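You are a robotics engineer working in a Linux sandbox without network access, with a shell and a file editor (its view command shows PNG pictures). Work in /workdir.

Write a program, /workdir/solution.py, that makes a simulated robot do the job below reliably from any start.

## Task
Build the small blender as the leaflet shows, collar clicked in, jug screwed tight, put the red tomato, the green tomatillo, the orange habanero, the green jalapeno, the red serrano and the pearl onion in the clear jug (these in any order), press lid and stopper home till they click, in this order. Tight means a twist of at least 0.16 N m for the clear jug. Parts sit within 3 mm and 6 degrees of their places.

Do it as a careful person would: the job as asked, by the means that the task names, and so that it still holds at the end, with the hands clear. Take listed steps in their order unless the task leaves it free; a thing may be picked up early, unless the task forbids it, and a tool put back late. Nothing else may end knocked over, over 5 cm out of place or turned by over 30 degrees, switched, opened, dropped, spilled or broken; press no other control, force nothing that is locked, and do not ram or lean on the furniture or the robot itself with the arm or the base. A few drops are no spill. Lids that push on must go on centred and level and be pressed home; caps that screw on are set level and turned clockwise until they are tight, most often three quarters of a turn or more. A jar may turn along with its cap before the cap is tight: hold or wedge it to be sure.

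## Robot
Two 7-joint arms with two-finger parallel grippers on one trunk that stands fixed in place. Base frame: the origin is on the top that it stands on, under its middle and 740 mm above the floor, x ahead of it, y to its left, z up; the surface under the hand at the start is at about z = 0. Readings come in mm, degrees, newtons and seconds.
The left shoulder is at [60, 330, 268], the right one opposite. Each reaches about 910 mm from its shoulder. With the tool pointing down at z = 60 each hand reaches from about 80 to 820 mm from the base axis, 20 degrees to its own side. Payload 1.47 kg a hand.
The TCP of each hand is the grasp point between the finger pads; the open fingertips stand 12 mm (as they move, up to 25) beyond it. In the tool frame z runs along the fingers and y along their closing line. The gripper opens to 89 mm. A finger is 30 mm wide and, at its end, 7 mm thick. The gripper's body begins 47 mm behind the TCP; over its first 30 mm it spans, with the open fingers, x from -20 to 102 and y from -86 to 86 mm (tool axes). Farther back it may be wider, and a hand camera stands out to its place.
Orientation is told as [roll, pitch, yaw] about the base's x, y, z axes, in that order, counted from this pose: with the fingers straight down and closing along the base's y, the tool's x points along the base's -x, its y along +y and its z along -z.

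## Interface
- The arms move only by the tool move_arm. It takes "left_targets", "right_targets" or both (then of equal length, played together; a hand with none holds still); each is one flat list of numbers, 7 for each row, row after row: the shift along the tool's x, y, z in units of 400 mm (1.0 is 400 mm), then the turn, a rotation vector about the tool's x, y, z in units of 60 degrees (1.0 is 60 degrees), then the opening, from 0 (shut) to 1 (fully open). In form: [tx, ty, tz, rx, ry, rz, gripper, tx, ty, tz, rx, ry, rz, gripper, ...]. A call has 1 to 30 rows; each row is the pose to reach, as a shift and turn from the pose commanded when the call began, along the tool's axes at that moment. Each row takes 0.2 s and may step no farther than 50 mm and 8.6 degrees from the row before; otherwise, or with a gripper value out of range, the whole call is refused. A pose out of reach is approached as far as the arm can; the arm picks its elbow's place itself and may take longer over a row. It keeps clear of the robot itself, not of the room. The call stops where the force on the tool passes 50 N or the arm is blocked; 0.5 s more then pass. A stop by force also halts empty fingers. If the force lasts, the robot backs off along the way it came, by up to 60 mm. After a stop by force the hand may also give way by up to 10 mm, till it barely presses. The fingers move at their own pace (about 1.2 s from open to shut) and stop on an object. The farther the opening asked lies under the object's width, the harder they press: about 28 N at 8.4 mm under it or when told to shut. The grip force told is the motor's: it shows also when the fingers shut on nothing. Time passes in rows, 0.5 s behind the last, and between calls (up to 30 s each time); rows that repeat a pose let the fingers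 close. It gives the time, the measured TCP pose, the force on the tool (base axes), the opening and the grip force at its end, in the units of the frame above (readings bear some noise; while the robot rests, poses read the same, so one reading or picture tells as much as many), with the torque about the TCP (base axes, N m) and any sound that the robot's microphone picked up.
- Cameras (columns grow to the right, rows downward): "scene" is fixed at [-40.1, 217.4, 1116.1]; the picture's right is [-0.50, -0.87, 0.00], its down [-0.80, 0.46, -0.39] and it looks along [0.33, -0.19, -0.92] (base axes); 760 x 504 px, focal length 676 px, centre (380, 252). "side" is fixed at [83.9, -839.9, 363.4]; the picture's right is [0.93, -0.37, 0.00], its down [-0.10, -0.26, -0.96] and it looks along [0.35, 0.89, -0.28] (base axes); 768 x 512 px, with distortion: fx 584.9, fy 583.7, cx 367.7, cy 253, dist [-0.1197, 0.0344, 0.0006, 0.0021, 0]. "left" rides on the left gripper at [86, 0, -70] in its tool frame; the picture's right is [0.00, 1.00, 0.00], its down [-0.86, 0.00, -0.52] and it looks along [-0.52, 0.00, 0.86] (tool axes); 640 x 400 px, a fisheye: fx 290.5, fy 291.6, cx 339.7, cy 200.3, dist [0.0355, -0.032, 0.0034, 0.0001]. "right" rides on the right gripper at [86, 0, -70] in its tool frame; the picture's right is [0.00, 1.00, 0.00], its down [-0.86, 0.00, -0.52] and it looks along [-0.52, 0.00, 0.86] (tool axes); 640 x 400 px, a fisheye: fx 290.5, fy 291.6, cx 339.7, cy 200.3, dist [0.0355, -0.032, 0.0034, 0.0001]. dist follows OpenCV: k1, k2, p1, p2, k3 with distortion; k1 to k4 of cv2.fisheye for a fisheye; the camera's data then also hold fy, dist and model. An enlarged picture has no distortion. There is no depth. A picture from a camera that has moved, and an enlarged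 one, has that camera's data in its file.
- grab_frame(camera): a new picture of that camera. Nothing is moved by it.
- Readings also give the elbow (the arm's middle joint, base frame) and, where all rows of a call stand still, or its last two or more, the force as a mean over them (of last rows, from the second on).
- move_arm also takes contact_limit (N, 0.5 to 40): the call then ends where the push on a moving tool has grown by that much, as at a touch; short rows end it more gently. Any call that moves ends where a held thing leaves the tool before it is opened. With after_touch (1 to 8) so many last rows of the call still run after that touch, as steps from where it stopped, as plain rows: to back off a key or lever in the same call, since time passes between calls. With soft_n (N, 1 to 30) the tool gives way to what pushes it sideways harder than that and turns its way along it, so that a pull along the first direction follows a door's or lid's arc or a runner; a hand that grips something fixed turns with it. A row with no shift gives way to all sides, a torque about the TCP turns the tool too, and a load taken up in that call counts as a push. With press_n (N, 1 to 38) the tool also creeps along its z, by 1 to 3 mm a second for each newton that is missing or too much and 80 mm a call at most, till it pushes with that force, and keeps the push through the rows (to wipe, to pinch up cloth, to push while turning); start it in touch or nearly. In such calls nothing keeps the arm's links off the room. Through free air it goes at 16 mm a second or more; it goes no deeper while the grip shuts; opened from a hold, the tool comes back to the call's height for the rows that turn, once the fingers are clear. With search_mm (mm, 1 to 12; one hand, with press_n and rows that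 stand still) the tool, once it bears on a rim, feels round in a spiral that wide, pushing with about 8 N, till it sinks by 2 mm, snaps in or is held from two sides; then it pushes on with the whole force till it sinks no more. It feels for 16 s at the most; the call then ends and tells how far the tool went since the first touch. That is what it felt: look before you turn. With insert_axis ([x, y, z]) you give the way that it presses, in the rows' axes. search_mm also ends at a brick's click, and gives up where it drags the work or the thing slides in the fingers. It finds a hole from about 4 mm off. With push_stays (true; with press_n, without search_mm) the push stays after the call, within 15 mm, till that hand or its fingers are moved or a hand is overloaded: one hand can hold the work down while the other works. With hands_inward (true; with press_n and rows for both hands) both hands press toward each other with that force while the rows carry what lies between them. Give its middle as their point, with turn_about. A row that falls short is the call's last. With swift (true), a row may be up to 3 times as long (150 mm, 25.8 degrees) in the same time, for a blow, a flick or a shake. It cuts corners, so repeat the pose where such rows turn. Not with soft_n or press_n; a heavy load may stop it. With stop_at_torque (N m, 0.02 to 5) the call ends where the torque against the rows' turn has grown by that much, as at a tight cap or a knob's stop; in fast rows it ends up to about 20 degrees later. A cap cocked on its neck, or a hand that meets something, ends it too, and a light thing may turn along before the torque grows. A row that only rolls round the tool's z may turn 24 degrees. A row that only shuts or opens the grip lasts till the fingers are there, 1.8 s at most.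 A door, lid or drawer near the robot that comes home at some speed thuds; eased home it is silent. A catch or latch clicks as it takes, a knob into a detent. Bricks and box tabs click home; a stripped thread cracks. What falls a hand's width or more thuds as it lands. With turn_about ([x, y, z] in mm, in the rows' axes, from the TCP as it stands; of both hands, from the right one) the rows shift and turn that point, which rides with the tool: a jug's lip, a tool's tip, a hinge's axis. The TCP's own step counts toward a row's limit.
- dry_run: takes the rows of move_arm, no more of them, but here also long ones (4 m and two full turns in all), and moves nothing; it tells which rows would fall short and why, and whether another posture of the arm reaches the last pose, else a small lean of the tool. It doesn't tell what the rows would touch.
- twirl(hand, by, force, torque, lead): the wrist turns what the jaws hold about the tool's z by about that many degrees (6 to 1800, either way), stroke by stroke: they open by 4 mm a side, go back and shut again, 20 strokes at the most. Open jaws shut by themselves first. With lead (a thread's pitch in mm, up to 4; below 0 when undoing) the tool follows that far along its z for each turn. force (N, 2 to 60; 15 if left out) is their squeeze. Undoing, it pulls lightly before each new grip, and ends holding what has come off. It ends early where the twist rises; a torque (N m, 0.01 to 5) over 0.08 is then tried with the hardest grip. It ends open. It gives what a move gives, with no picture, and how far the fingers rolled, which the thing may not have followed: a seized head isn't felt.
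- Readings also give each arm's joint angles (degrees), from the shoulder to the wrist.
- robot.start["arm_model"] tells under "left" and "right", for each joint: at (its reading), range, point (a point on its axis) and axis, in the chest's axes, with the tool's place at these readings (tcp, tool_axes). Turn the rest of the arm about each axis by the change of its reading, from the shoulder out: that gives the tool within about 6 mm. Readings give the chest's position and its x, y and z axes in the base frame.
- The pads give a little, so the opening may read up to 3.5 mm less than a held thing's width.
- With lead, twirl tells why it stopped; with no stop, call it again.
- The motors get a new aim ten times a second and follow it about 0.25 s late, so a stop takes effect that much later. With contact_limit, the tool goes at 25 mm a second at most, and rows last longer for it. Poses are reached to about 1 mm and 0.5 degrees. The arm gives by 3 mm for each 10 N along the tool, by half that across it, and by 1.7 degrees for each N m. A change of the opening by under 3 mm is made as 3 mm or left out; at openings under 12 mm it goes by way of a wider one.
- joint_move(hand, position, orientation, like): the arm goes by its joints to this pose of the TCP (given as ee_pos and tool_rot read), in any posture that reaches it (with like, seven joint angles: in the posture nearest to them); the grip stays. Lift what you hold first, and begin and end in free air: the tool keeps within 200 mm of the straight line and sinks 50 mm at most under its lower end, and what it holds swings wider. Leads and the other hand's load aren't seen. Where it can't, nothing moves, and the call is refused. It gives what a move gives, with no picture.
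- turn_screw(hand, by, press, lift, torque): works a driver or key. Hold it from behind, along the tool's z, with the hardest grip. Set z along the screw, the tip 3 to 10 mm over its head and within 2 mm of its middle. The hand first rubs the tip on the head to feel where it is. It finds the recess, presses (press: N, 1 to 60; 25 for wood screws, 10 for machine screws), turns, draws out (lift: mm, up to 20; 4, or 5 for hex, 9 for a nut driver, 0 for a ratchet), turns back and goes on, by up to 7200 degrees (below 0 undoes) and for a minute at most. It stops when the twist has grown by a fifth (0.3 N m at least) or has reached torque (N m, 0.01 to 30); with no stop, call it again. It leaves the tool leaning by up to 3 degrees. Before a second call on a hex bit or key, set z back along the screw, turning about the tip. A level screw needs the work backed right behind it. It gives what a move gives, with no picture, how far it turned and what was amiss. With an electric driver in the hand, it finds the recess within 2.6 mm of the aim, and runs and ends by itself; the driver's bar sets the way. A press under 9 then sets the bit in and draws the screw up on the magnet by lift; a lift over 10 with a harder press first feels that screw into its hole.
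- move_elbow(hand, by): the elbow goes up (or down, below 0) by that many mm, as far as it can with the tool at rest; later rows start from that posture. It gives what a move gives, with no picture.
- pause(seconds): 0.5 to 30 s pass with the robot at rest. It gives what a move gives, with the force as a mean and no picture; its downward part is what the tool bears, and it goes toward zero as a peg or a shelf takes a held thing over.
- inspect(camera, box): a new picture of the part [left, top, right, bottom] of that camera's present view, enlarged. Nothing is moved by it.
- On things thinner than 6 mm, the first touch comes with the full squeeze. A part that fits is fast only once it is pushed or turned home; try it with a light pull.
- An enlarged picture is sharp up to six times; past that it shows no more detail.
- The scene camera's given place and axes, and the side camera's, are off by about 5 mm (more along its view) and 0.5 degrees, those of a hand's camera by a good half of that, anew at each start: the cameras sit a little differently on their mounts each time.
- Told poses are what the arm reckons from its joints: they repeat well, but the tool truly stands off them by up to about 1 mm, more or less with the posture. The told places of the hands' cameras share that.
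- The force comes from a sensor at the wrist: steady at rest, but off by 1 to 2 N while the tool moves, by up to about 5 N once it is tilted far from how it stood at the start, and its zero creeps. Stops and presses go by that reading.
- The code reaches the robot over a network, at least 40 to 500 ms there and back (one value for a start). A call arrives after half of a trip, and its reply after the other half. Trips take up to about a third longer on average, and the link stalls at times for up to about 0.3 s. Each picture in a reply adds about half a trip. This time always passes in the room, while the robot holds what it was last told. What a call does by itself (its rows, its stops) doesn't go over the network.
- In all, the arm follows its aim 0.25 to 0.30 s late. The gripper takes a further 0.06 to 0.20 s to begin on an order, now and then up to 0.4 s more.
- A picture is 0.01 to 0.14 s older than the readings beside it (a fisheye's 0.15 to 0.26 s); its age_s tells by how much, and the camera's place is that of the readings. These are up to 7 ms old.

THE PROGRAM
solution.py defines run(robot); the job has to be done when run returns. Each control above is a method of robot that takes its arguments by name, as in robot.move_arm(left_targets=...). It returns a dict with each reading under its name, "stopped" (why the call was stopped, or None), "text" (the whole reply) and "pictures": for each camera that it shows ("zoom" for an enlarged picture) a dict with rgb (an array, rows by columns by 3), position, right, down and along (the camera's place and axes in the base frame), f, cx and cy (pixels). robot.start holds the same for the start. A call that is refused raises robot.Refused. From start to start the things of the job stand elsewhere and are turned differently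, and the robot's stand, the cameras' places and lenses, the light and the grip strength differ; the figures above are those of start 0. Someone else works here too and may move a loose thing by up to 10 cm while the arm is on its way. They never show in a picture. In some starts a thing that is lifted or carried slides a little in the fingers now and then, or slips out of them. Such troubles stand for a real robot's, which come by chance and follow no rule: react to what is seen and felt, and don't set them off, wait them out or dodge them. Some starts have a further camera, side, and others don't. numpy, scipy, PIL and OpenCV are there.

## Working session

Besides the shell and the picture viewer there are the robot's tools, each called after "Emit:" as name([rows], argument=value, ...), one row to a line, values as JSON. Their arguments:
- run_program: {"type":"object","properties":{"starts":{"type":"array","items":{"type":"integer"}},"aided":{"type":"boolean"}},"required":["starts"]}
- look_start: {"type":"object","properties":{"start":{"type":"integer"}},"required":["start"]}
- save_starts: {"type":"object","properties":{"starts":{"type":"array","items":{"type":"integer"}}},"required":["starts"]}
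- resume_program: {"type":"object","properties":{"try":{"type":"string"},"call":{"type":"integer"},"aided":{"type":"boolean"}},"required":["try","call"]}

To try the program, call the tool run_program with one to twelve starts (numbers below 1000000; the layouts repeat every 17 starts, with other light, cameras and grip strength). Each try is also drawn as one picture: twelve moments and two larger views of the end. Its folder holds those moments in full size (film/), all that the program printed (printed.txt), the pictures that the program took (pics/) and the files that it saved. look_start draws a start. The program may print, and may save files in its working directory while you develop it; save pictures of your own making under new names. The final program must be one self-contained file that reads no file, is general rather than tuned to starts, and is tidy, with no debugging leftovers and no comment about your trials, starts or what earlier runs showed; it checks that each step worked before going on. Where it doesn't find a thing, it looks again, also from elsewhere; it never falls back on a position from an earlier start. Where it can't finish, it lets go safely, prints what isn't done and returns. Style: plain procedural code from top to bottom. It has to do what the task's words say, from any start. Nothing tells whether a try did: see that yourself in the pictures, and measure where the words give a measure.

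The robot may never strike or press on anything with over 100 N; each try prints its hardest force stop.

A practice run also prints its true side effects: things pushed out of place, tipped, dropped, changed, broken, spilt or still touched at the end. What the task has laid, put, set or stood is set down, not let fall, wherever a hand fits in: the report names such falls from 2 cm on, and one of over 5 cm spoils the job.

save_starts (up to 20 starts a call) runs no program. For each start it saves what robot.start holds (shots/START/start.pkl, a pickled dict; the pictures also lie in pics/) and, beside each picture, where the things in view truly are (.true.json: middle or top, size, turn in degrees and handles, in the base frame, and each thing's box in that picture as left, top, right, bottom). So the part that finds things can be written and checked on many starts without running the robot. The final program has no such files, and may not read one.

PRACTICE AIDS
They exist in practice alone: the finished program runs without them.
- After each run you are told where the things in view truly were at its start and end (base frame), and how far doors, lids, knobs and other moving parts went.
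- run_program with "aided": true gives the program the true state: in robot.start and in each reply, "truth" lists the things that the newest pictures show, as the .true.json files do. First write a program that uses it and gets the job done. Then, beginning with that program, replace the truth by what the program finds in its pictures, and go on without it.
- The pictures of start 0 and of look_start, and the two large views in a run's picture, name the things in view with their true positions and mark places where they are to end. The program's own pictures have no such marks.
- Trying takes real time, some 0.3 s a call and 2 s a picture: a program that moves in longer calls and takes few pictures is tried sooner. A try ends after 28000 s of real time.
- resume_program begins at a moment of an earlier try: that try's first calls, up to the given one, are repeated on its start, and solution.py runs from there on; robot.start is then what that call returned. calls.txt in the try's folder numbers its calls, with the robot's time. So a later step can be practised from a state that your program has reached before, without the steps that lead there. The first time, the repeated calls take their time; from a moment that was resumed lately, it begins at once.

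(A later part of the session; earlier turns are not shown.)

View /workdir/my/scenes0.png

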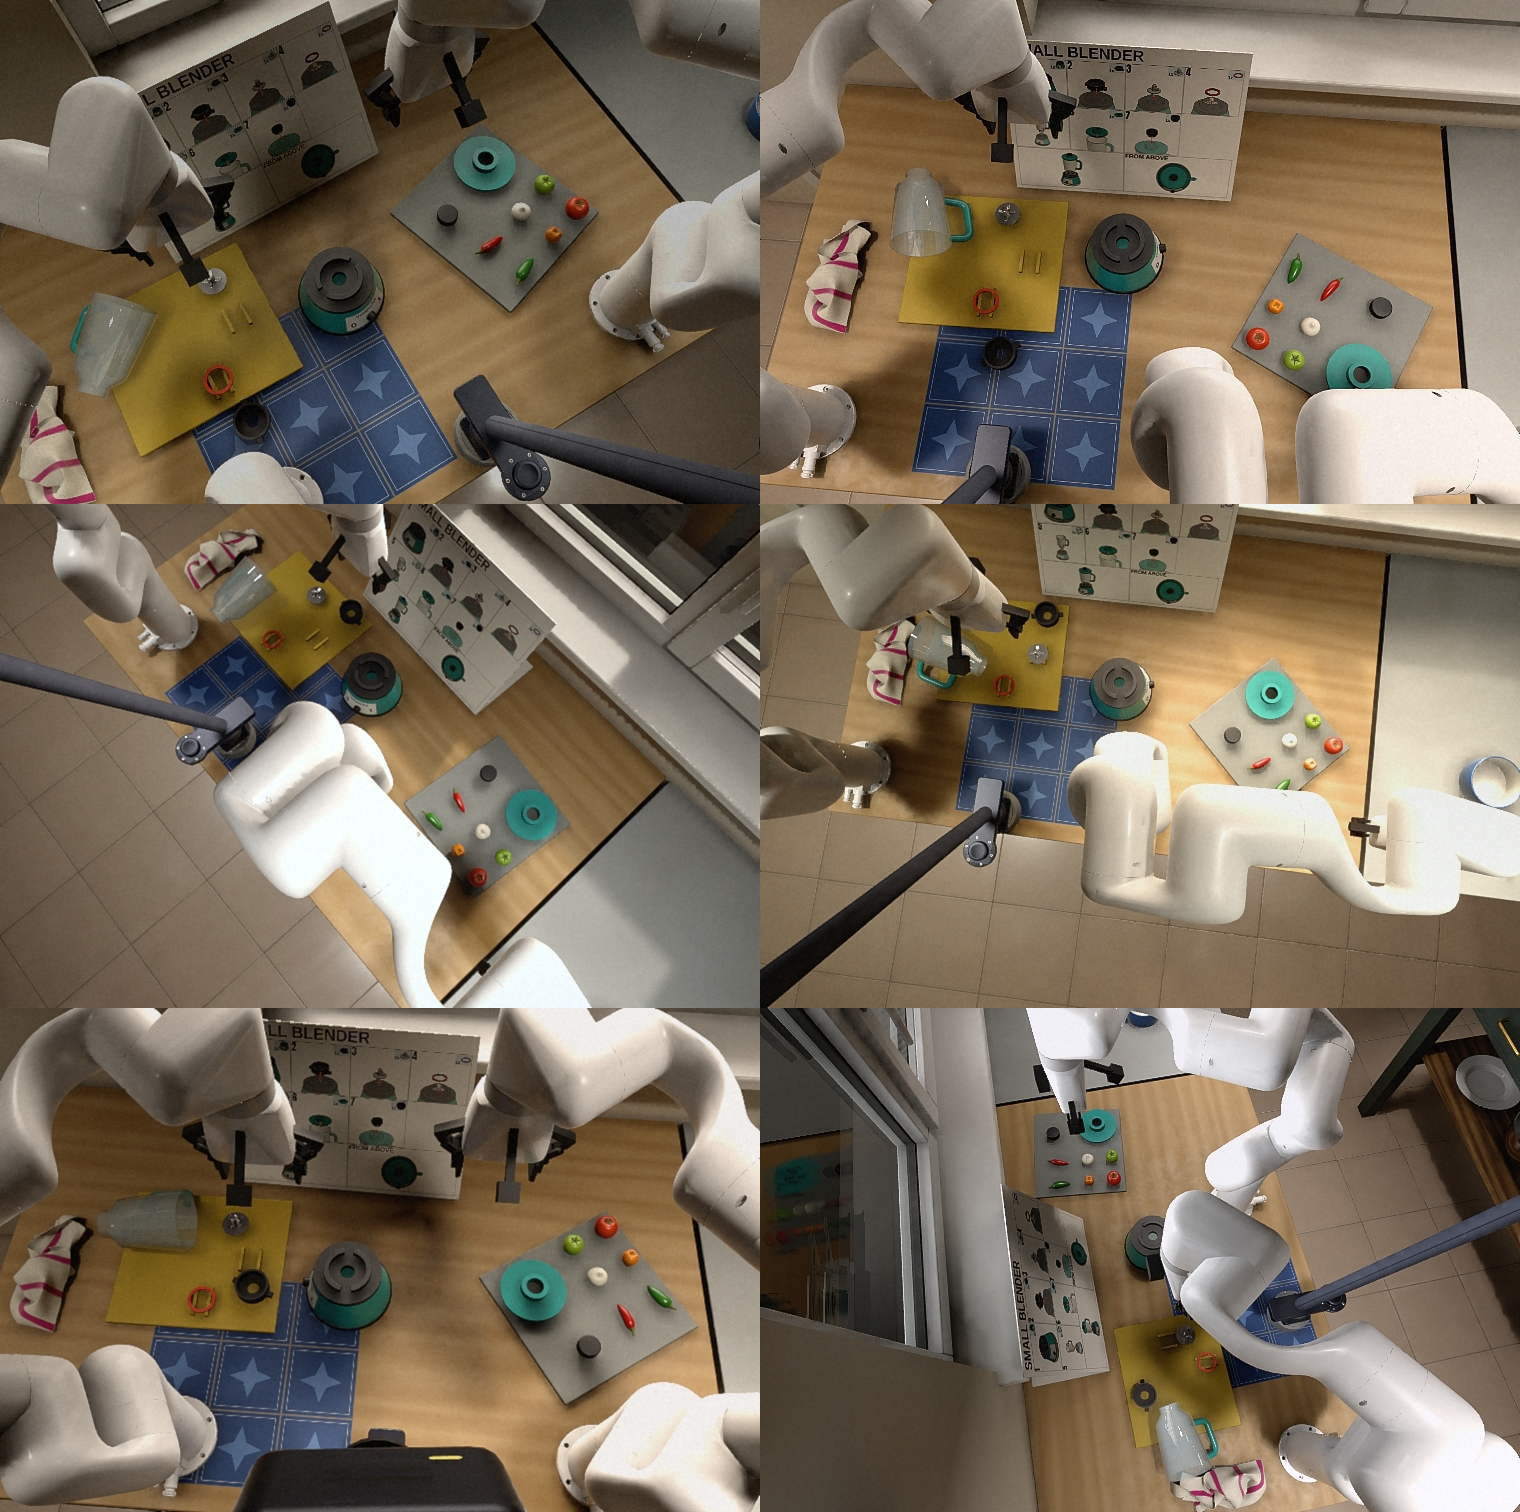

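View /workdir/my/scenes1.png

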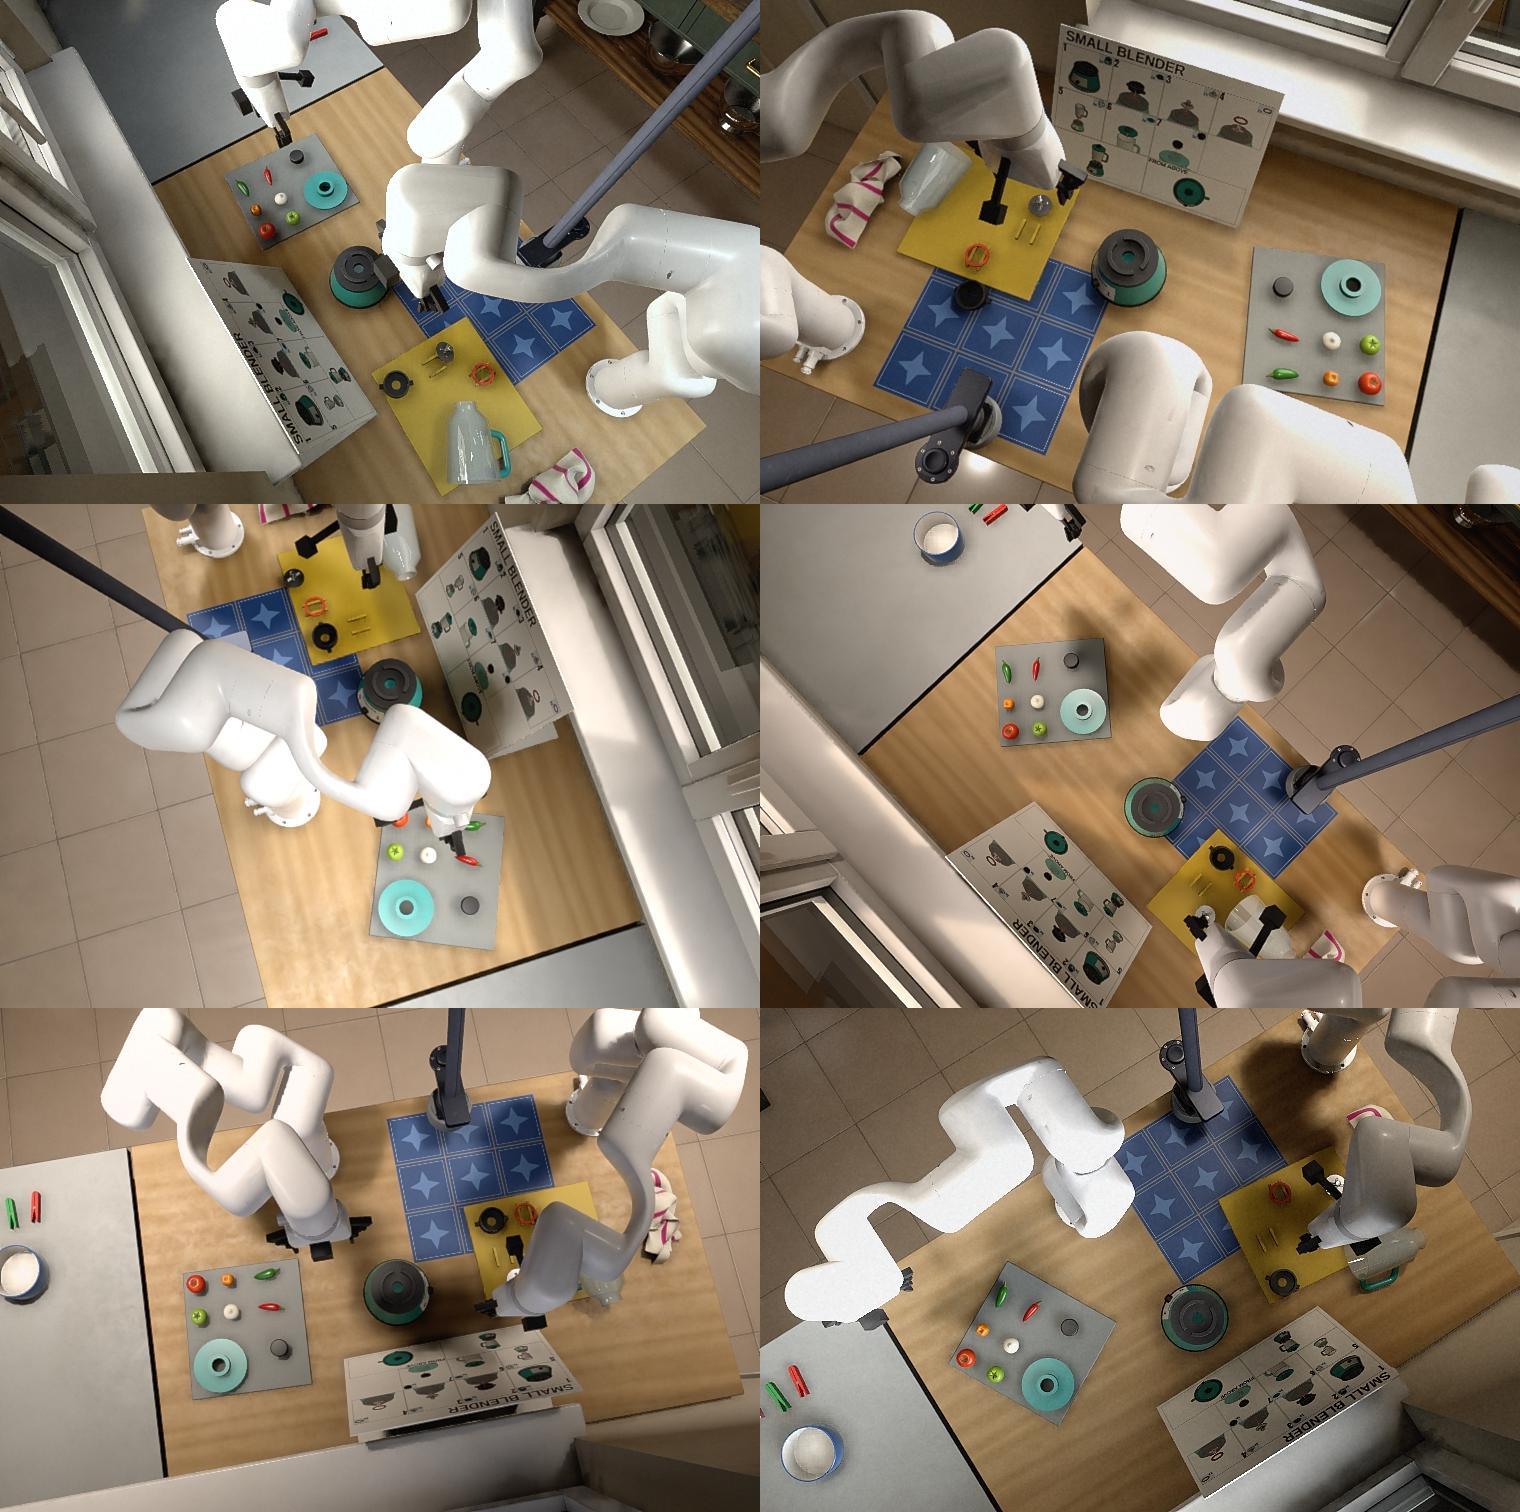

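View /workdir/my/scenes2.png

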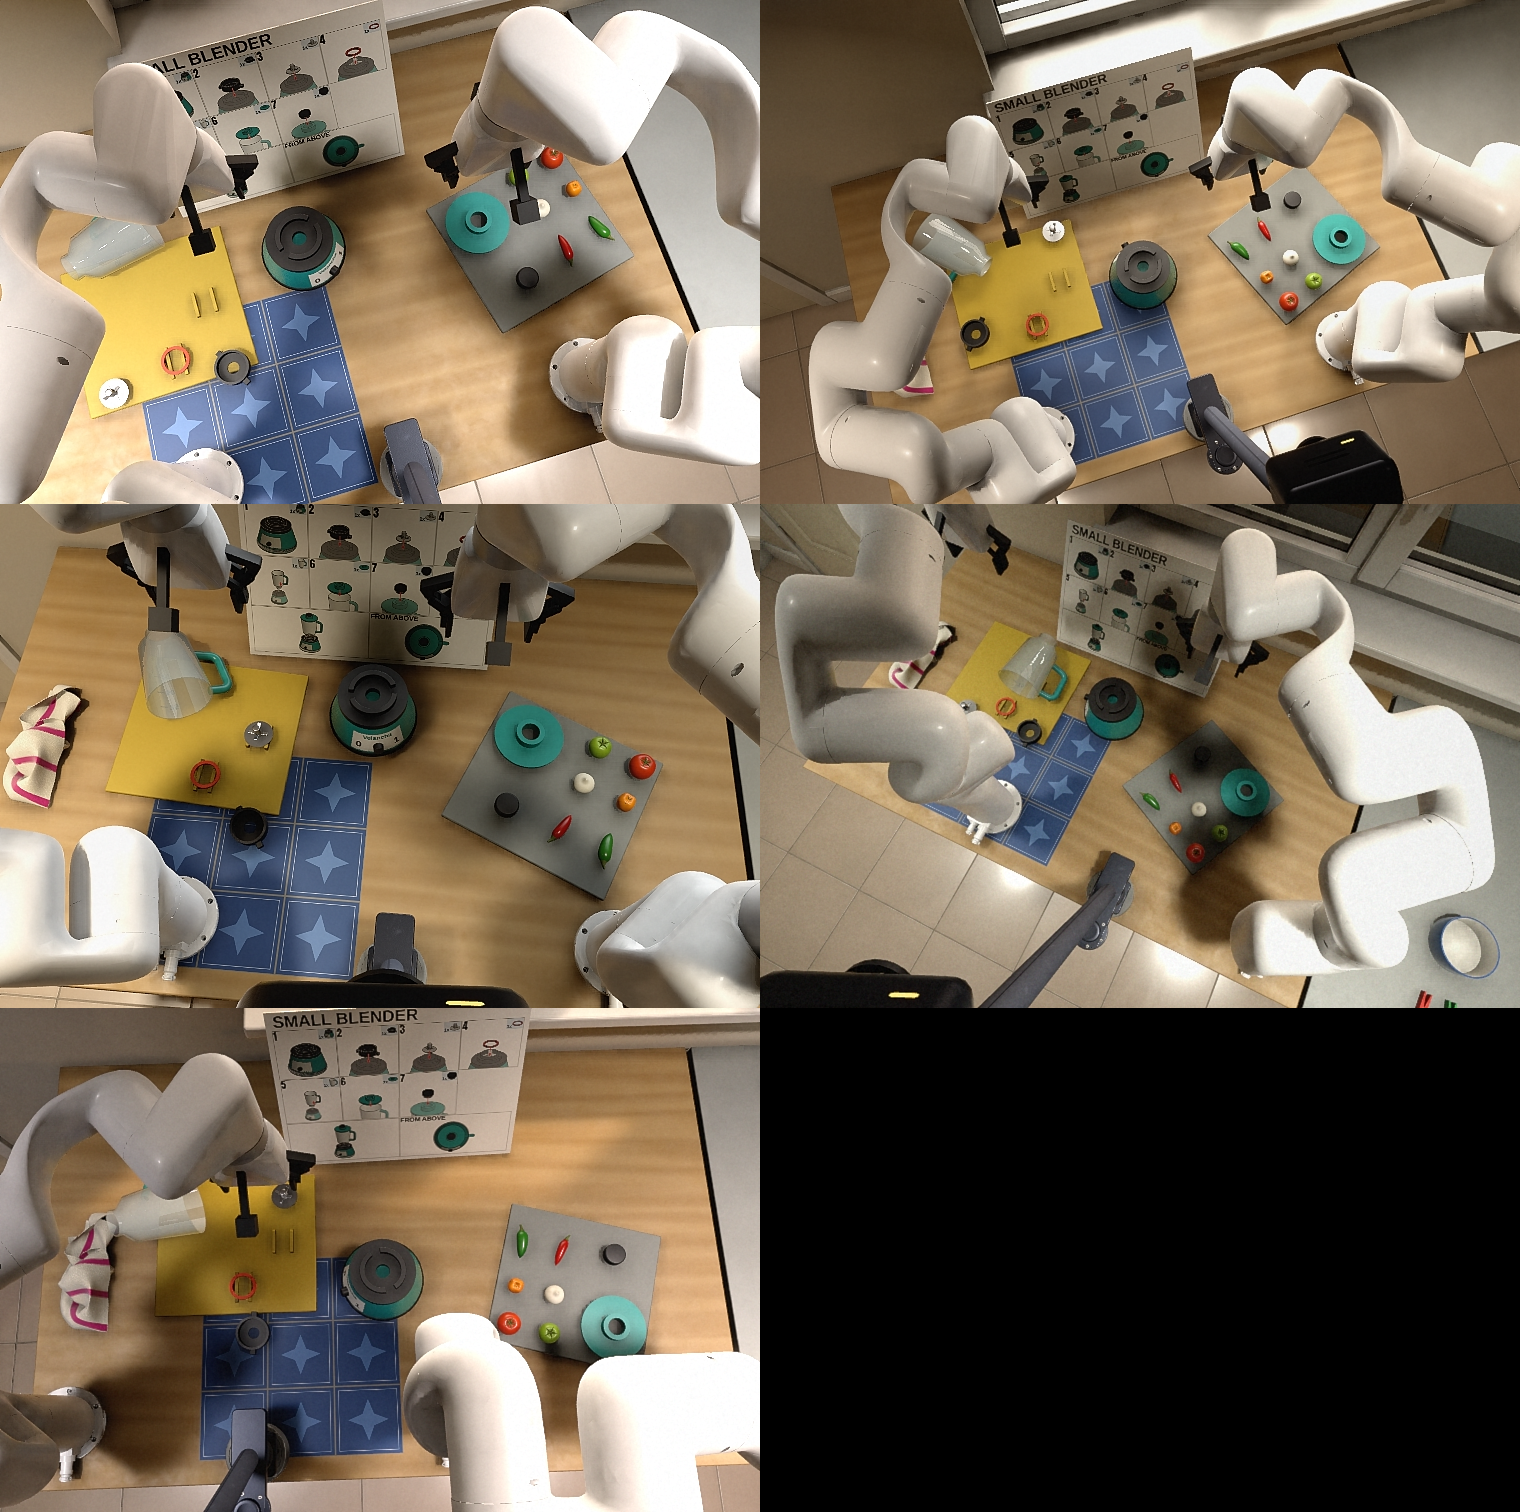

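```bash
cd /workdir; cat > tools_list.py <<'E'
import json,glob,pickle
names=['teal motor unit','black jug collar','steel rotor','red gasket','clear jug','mini jug','yellow prep board','teal jug lid','black lid stopper','blender leaflet']
allT=[]
for s in range(17):
    T={}
    for f in glob.glob(f'shots/{s}/pics/*.true.json'):
        for t in json.load(open(f))['things']: T[t['name']]=t
    st=pickle.load(open(f'shots/{s}/start.pkl','rb'))
    print(s,list(st['pictures']), st['left_ee_pos'],st['right_ee_pos'], st['pictures']['scene']['position'], st['left_tool_rot'], st['right_tool_rot'])
    allT.append(T)
print(set(n for T in allT for n in T))
for n in names:
    print(n, ' | '.join(f"{s}:{[int(x) for x in T[n].get('centre',T[n].get('top'))]} {T[n].get('yaw'):.0f} t{T[n].get('tilt')}" for s,T in enumerate(allT) if n in T))
for s,T in enumerate(allT):
    for n,t in T.items():
        if 'size' not in t: print(s,t)
E
python3 tools_list.py
```

```text
0 ['scene', 'right', 'left', 'side'] [381.7, 261.3, 337.1] [380.4, -91.8, 381.5] [ -40.1  217.4 1116.1] [0.2, -0.1, 0.1] [0.1, 0.0, -0.1]
1 ['scene', 'right', 'left', 'side'] [496.6, -22.6, 313.6] [94.9, -728.9, 304.7] [  16.9 -244.5 1147.1] [0.0, 0.0, 0.1] [0.0, 0.0, 0.1]
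2 ['scene', 'right', 'left', 'side'] [390.6, -29.4, 319.3] [68.7, -730.5, 362.5] [  33.9 -480.1 1170.6] [0.1, 0.0, -0.1] [0.0, 0.0, 0.0]
3 ['scene', 'right', 'left', 'side'] [318.0, -36.1, 373.7] [69.0, -730.3, 326.4] [  64.  -329.7 1163.8] [0.1, 0.1, 0.0] [0.0, -0.1, 0.0]
4 ['scene', 'right', 'left', 'side'] [345.2, 184.4, 350.4] [373.8, -118.9, 347.6] [-127.8    6.3 1083.7] [0.0, -0.1, 0.0] [0.0, 0.0, -0.1]
5 ['scene', 'right', 'left', 'side'] [316.8, -49.2, 380.5] [441.3, -451.0, 365.6] [ 426.8  144.4 1132.6] [0.0, 0.0, 0.1] [0.0, 0.0, 0.0]
6 ['scene', 'right', 'left', 'side'] [390.7, -24.1, 382.5] [402.0, -499.1, 284.5] [ 572.2  186.1 1111.5] [0.0, 0.0, 0.0] [0.0, 0.0, 0.0]
7 ['scene', 'right', 'left', 'side'] [317.9, -39.3, 386.1] [74.3, -729.9, 304.1] [ -31.6 -335.5 1194.4] [0.0, 0.0, 0.0] [0.0, 0.0, 0.0]
8 ['scene', 'right', 'left', 'side'] [318.7, -34.1, 383.3] [311.0, -483.2, 385.2] [ 171.5 -596.5 1436.8] [0.0, -0.1, 0.1] [-0.1, 0.0, 0.0]
9 ['scene', 'right', 'left', 'side'] [391.6, -5.3, 382.1] [69.1, -730.3, 385.6] [ 318.2 -259.3 1183.1] [0.0, 0.0, 0.1] [0.1, 0.0, 0.0]
10 ['scene', 'right', 'left', 'side'] [498.5, 2.2, 285.0] [337.8, -316.5, 368.7] [ 618.2 -256.  1515.4] [0.0, 0.0, 0.1] [0.0, 0.0, 0.0]
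11 ['scene', 'right', 'left', 'side'] [391.6, -10.1, 379.7] [68.1, -730.4, 300.9] [ 330.7 -358.4 1533. ] [0.0, 0.0, 0.0] [0.0, 0.0, 0.0]
12 ['scene', 'right', 'left', 'side'] [427.9, 176.5, 303.0] [344.4, -185.9, 363.6] [  72.7   35.3 1147.4] [0.0, 0.0, 0.0] [0.0, 0.0, 0.0]
13 ['scene', 'right', 'left', 'side'] [448.8, 251.1, 290.1] [363.1, -145.2, 350.9] [ -59.   146.8 1459.7] [-0.1, 0.0, 0.1] [-0.1, 0.1, 0.1]
14 ['scene', 'right', 'left', 'side'] [381.7, 262.6, 378.2] [381.7, -86.6, 354.0] [-102.     4.2 1055.1] [0.0, -0.1, 0.1] [-0.1, 0.1, 0.1]
15 ['scene', 'right', 'left', 'side'] [429.4, 459.0, 365.6] [462.7, -12.8, 284.8] [ -10.1  -68.6 1035.7] [0.0, 0.0, 0.0] [0.0, 0.0, 0.0]
16 ['scene', 'right', 'left', 'side'] [388.5, -47.2, 287.0] [68.8, -730.1, 277.4] [  64.2 -205.8 1147.6] [0.0, 0.0, 0.0] [0.0, -0.1, 0.0]
{'red serrano', 'black jug collar', 'teal motor unit', 'green jalapeno', 'blender leaflet', 'window handle', 'clear jug', 'mini jug', 'grey prep board', 'black lid stopper', 'green tomatillo', 'red gasket', 'red tomato', 'steel rotor', 'red peg', 'teal jug lid', 'green peg', 'pearl onion', 'orange habanero', 'yellow prep board'}
teal motor unit 0:[314, 85, 52] -72 t0 | 1:[402, -176, 52] 10 t0 | 2:[319, -125, 52] -70 t0 | 3:[318, -246, 52] 13 t0 | 4:[324, 84, 52] -179 t0 | 5:[304, -250, 52] -42 t0 | 6:[389, -196, 52] -80 t0 | 7:[361, -157, 52] -131 t0 | 8:[328, -173, 52] -68 t0 | 9:[302, -227, 52] -120 t0 | 10:[400, -191, 52] 171 t0 | 11:[408, -264, 52] -68 t0 | 12:[399, 74, 52] -54 t0 | 13:[325, 36, 52] 104 t0 | 14:[413, 60, 52] -78 t0 | 15:[387, 184, 52] -179 t0 | 16:[290, -217, 52] -160 t0
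black jug collar 0:[202, 312, 14] 176 t6 | 1:[203, 32, 10] -56 t0 | 2:[417, 61, 18] 84 t0 | 3:[476, -44, 18] -79 t0 | 4:[318, 247, 18] -109 t0 | 5:[405, 126, 18] -93 t0 | 6:[460, 57, 18] -27 t0 | 7:[211, 105, 14] 91 t8 | 8:[232, 1, 18] -89 t0 | 9:[275, -27, 18] -88 t0 | 10:[278, 43, 18] -88 t0 | 11:[451, -57, 18] 40 t0 | 12:[236, 241, 18] 31 t0 | 13:[309, 410, 18] -37 t0 | 14:[208, 241, 14] -144 t8 | 15:[253, 343, 18] 9 t0 | 16:[204, 12, 14] 177 t6
steel rotor 0:[447, 267, 27] 71 t0 | 1:[468, 58, 27] 179 t0 | 2:[382, 153, 27] -86 t0 | 3:[378, -38, 28] -88 t0 | 4:[437, 295, 27] -40 t0 | 5:[273, 5, 27] -134 t0 | 6:[326, 60, 27] -49 t30 | 7:[430, 58, 27] 115 t0 | 8:[203, 158, 27] 20 t0 | 9:[401, 39, 27] -14 t0 | 10:[419, 71, 27] 109 t0 | 11:[334, 159, 27] -43 t0 | 12:[248, 439, 27] 28 t0 | 13:[478, 192, 27] -121 t0 | 14:[366, 248, 28] -94 t0 | 15:[242, 513, 27] 164 t0 | 16:[454, -45, 27] -24 t0
red gasket 0:[288, 330, 18] -90 t0 | 1:[295, 72, 18] -89 t0 | 2:[224, 132, 18] -90 t0 | 3:[294, 31, 18] -88 t0 | 4:[288, 330, 18] -90 t0 | 5:[238, 80, 18] -90 t0 | 6:[288, 145, 18] -93 t0 | 7:[288, 130, 18] -90 t0 | 8:[230, 78, 18] -89 t0 | 9:[273, 50, 18] -88 t0 | 10:[275, 120, 18] -88 t0 | 11:[282, 48, 18] -97 t0 | 12:[274, 331, 18] -87 t0 | 13:[288, 280, 18] -90 t0 | 14:[289, 325, 18] -94 t0 | 15:[288, 430, 18] -90 t0 | 16:[288, 30, 18] -90 t0
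clear jug 0:[427, 469, 44] 42 t85 | 1:[456, 194, 44] -78 t85 | 2:[230, 275, 43] 90 t85 | 3:[330, 157, 44] 159 t85 | 4:[431, 444, 44] 2 t85 | 5:[330, 233, 45] -174 t92 | 6:[389, 247, 44] 145 t85 | 7:[395, 293, 43] 77 t85 | 8:[430, 152, 44] 176 t85 | 9:[352, 157, 44] -1 t85 | 10:[436, 217, 44] -82 t85 | 11:[524, 160, 43] -20 t85 | 12:[510, 398, 41] 15 t86 | 13:[477, 414, 44] 129 t85 | 14:[476, 392, 44] -66 t85 | 15:[411, 392, 45] -92 t85 | 16:[438, 185, 44] 8 t85
mini jug 0:[382, 487, 50] 42 tNone | 1:[494, 225, 50] -78 tNone | 2:[187, 254, 50] 90 tNone | 3:[335, 108, 50] 159 tNone | 4:[408, 487, 50] 2 tNone | 5:[353, 191, 56] -174 tNone | 6:[382, 199, 50] 145 tNone | 7:[348, 282, 50] 77 tNone | 8:[448, 107, 50] 176 tNone | 9:[331, 201, 50] -1 tNone | 10:[476, 245, 50] -82 tNone | 11:[520, 208, 50] -20 tNone | 12:[479, 435, 50] 15 tNone | 13:[457, 370, 50] 129 tNone | 14:[507, 429, 50] -66 tNone | 15:[456, 412, 50] -92 tNone | 16:[410, 225, 50] 8 tNone
yellow prep board 0:[370, 345, 10] -90 t0 | 1:[376, 88, 10] -89 t0 | 2:[306, 147, 10] -90 t0 | 3:[376, 48, 10] -88 t0 | 4:[370, 345, 10] -90 t0 | 8:[312, 94, 10] -89 t0 | 9:[355, 67, 10] -88 t0 | 10:[356, 138, 10] -88 t0 | 11:[365, 52, 10] -97 t0 | 12:[355, 350, 10] -87 t0 | 13:[370, 295, 10] -90 t0 | 14:[372, 334, 10] -94 t0 | 16:[370, 45, 10] -90 t0
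teal jug lid 0:[409, -266, 22] 17 t0 | 1:[214, -603, 22] -117 t0 | 2:[389, -590, 22] -6 t0 | 3:[350, -590, 22] 45 t0 | 4:[347, -236, 22] 123 t0 | 5:[385, -649, 22] -97 t0 | 6:[333, -457, 22] 176 t0 | 7:[482, -571, 22] 13 t0 | 8:[228, -622, 22] -114 t0 | 9:[263, -522, 22] 140 t0 | 10:[488, -596, 22] -3 t0 | 11:[360, -609, 22] 28 t0 | 12:[366, -234, 22] 104 t0 | 13:[272, -398, 22] -69 t0 | 14:[399, -200, 22] 65 t0 | 15:[332, -184, 22] -28 t0 | 16:[190, -624, 22] -105 t0
black lid stopper 0:[350, -148, 20] 18 t0 | 1:[339, -644, 20] -117 t0 | 2:[382, -459, 20] -6 t0 | 3:[244, -513, 20] 46 t0 | 4:[248, -324, 20] 123 t0 | 5:[516, -644, 20] -97 t0 | 6:[344, -588, 20] 176 t0 | 7:[435, -448, 20] 13 t0 | 8:[355, -657, 20] -114 t0 | 9:[195, -635, 20] 140 t0 | 10:[474, -465, 20] -3 t0 | 11:[282, -503, 20] 28 t0 | 12:[244, -285, 20] 104 t0 | 13:[386, -332, 20] -69 t0 | 14:[273, -163, 20] 65 t0 | 15:[374, -59, 20] -28 t0 | 16:[321, -639, 20] -105 t0
blender leaflet 0:[620, 102, 133] -88 t0 | 1:[630, -158, 133] -90 t0 | 2:[566, -129, 133] -91 t0 | 4:[628, 102, 133] -91 t0 | 6:[629, -124, 133] -89 t0 | 9:[605, -240, 133] -91 t0 | 10:[614, -122, 133] -89 t0 | 12:[624, 63, 133] -89 t0 | 13:[625, 30, 133] -90 t0 | 15:[617, 205, 133] -89 t0 | 16:[620, -259, 133] -88 t0
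5 {'name': 'window handle', 'centre': [729.0, -593.0, 534.0], 'handles': [[721.0, -594.0, 495.0]], 'moves': 'turns', 'axis': [-1.0, 0.0, 0.0], 'pivot': [763.0, -594.0, 575.0], 'now': 0.0, 'shut_open': [0.0, 90.0]}
```

```bash
cd /workdir; cat > solution.py <<'E'
import numpy as np
def run(robot):
    r=robot.inspect(camera='scene', box=[260,0,535,170]); print(r['text']); print({k:(v if k!='rgb' else v.shape) for k,v in r['pictures']['zoom'].items()})
    for b in ([265,20,400,100],[395,20,530,100],[270,70,400,160],[390,70,520,160],[335,220,435,320],[215,265,285,355],[255,170,315,215],[85,165,225,245],[490,200,670,360]):
        r=robot.inspect(camera='scene', box=b)
        print({k:(v if k!='rgb' else v.shape) for k,v in r['pictures']['zoom'].items()})
    print(r.keys())
    print([m for m in dir(robot) if not m.startswith('_')])
E
```

```text
(no output)
```

Emit:
run_program(starts=[16], aided=true)

```text
start 16: the program ran to its end; ended at 5 s after 10 calls; force stops 0; side effects: none; picture: runs/002_start16/film.png
truly, at the start (base frame, mm): teal motor unit middle [290.0, -217.0, 52.0], turned -160.0 degrees; steel rotor middle [454.0, -45.0, 27.0], turned -24.0 degrees; red gasket middle [288.0, 30.0, 18.0], turned -90.0 degrees; black jug collar middle [204.0, 12.0, 14.0], turned 177.0 degrees; clear jug middle [438.0, 185.0, 44.0], turned 8.0 degrees; red tomato middle [203.0, -438.0, 26.0], turned 115.0 degrees; mini jug top [410.0, 225.0, 50.0], turned 8.0 degrees; green tomatillo middle [185.0, -508.0, 23.0], turned 115.0 degrees; orange habanero middle [271.0, -456.0, 23.0], turned 115.0 degrees; green jalapeno middle [348.0, -476.0, 16.0], turned 173.0 degrees; red serrano middle [331.0, -546.0, 14.0], turned 154.0 degrees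; pearl onion middle [253.0, -524.0, 24.0], turned 75.0 degrees; teal jug lid middle [190.0, -624.0, 22.0], turned -105.0 degrees; black lid stopper middle [321.0, -639.0, 20.0], turned -105.0 degrees; yellow prep board middle [370.0, 45.0, 10.0], turned -90.0 degrees; blender leaflet middle [620.0, -259.0, 133.0], turned -88.0 degrees
truly, at the end (base frame, mm): teal motor unit middle [290.0, -217.0, 52.0], turned -160.0 degrees; steel rotor middle [454.0, -45.0, 27.0], turned -24.0 degrees; red gasket middle [288.0, 30.0, 18.0], turned -90.0 degrees; black jug collar middle [204.0, 12.0, 14.0], turned 177.0 degrees; clear jug middle [438.0, 185.0, 44.0], turned 8.0 degrees; red tomato middle [203.0, -438.0, 26.0], turned 115.0 degrees; mini jug top [410.0, 225.0, 50.0], turned 8.0 degrees; green tomatillo middle [185.0, -508.0, 23.0], turned 115.0 degrees; orange habanero middle [271.0, -456.0, 23.0], turned 115.0 degrees; green jalapeno middle [348.0, -476.0, 16.0], turned 173.0 degrees; red serrano middle [331.0, -546.0, 14.0], turned 154.0 degrees; pearl onion middle [253.0, -524.0, 24.0], turned 75.0 degrees; teal jug lid middle [190.0, -624.0, 22.0], turned -105.0 degrees; black lid stopper middle [321.0, -639.0, 20.0], turned -105.0 degrees; yellow prep board middle [370.0, 45.0, 10.0], turned -90.0 degrees; blender leaflet middle [620.0, -259.0, 133.0], turned -88.0 degrees
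: array([ 0.222, -0.01 , -0.975]), 'f': 1773.5, 'cx': 331.6, 'cy': 696.4, 'age_s': 0.03, 'rgb': (504, 760, 3)}
{'position': array([  64.2, -205.8, 1147.6]), 'right': array([-0.045, -0.999,  0.   ]), 'down': array([-0.974 ,  0.0438, -0.2223]), 'along': array([ 0.222, -0.01 , -0.975]), 'f': 3612.7, 'cx': 647.4, 'cy': 1332.9, 'age_s': 0.028, 'rgb': (504, 760, 3)}
{'position': array([  64.2, -205.8, 1147.6]), 'right': array([-0.045, -0.999,  0.   ]), 'down': array([-0.974 ,  0.0438, -0.2223]), 'along': array([ 0.222, -0.01 , -0.975]), 'f': 3612.7, 'cx': -84.4, 'cy': 1332.9, 'age_s': 0.041, 'rgb': (504, 760, 3)}
{'position': array([  64.2, -205.8, 1147.6]), 'right': array([-0.045, -0.999,  0.   ]), 'down': array([-0.974 ,  0.0438, -0.2223]), 'along': array([ 0.222, -0.01 , -0.975]), 'f': 3593.7, 'cx': 632.0, 'cy': 1019.2, 'age_s': 0.039, 'rgb': (504, 760, 3)}
{'position': array([  64.2, -205.8, 1147.6]), 'right': array([-0.045, -0.999,  0.   ]), 'down': array([-0.974 ,  0.0438, -0.2223]), 'along': array([ 0.222, -0.01 , -0.975]), 'f': 3593.7, 'cx': -40.0, 'cy': 1019.2, 'age_s': 0.042, 'rgb': (504, 760, 3)}
{'position': array([  64.2, -205.8, 1147.6]), 'right': array([-0.045, -0.999,  0.   ]), 'down': array([-0.974 ,  0.0438, -0.2223]), 'along': array([ 0.222, -0.01 , -0.975]), 'f': 3234.3, 'cx': 354.8, 'cy': 161.3, 'age_s': 0.016, 'rgb': (504, 760, 3)}
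{'position': array([  64.2, -205.8, 1147.6]), 'right': array([-0.045, -0.999,  0.   ]), 'down': array([-0.974 ,  0.0438, -0.2223]), 'along': array([ 0.222, -0.01 , -0.975]), 'f': 3593.7, 'cx': 1108.0, 'cy': -72.8, 'age_s': 0.033, 'rgb': (504, 760, 3)}
{'position': array([  64.2, -205.8, 1147.6]), 'right': array([-0.045, -0.999,  0.   ]), 'down': array([-0.974 ,  0.0438, -0.2223]), 'along': array([ 0.222, -0.01 , -0.975]), 'f': 7187.4, 'cx': 1444.0, 'cy': 918.4, 'age_s': 0.031, 'rgb': (504, 760, 3)}
{'position': array([  64.2, -205.8, 1147.6]), 'right': array([-0.045, -0.999,  0.   ]), 'down': array([-0.974 ,  0.0438, -0.2223]), 'along': array([ 0.222, -0.01 , -0.975]), 'f': 3483.7, 'cx': 1601.4, 'cy': 507.1, 'age_s': 0.045, 'rgb': (504, 760, 3)}
{'position': array([  64.2, -205.8, 1147.6]), 'right': array([-0.045, -0.999,  0.   ]), 'down': array([-0.974 ,  0.0438, -0.2223]), 'along': array([ 0.222, -0.01 , -0.975]), 'f': 2021.5, 'cx': -250.0, 'cy': 163.8, 'age_s': 0.028, 'rgb': (504, 760, 3)}
dict_keys(['stopped', 'text', '3.15 times; it has an f, cx and cy of its own', 'truth', 'pictures'])
['Refused', 'start']
```

```bash
cd /workdir; ls -R runs/002_start16; cat runs/002_start16/calls.txt; python3 -c "
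import cv2,numpy as np,glob
fs=sorted(glob.glob('runs/002_start16/pics/*zoom*.png'))
print(fs)
ims=[cv2.imread(f) for f in fs]
cv2.imwrite('my/a.png',np.vstack([np.hstack(ims[1:3]),np.hstack(ims[3:5])]))
cv2.imwrite('my/b.png',np.vstack([np.hstack(ims[5:7]),np.hstack(ims[7:9]),np.hstack([ims[9],ims[0]])]))
"
```

```text
runs/002_start16:
calls.txt
film
film.png
pics
printed.txt
solution.py

runs/002_start16/film:
00_0s.png
01_0s.png
02_0s.png
03_0s.png
04_0s.png
05_0s.png
06_5s.png
07_5s.png
08_5s.png
09_5s.png
10_5s.png
11_5s.png

runs/002_start16/pics:
000_left.json
000_left.png
000_right.json
000_right.png
000_scene.json
000_scene.png
000_side.json
000_side.png
001_zoom.json
001_zoom.png
002_zoom.json
002_zoom.png
003_zoom.json
003_zoom.png
004_zoom.json
004_zoom.png
005_zoom.json
005_zoom.png
006_zoom.json
006_zoom.png
007_zoom.json
007_zoom.png
008_zoom.json
008_zoom.png
009_zoom.json
009_zoom.png
010_zoom.json
010_zoom.png
1 0.2 s inspect
2 0.6 s inspect
3 1.1 s inspect
4 1.5 s inspect
5 2.0 s inspect
6 2.5 s inspect
7 2.9 s inspect
8 3.4 s inspect
9 3.9 s inspect
10 4.4 s inspect
['runs/002_start16/pics/001_zoom.png', 'runs/002_start16/pics/002_zoom.png', 'runs/002_start16/pics/003_zoom.png', 'runs/002_start16/pics/004_zoom.png', 'runs/002_start16/pics/005_zoom.png', 'runs/002_start16/pics/006_zoom.png', 'runs/002_start16/pics/007_zoom.png', 'runs/002_start16/pics/008_zoom.png', 'runs/002_start16/pics/009_zoom.png', 'runs/002_start16/pics/010_zoom.png']
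```

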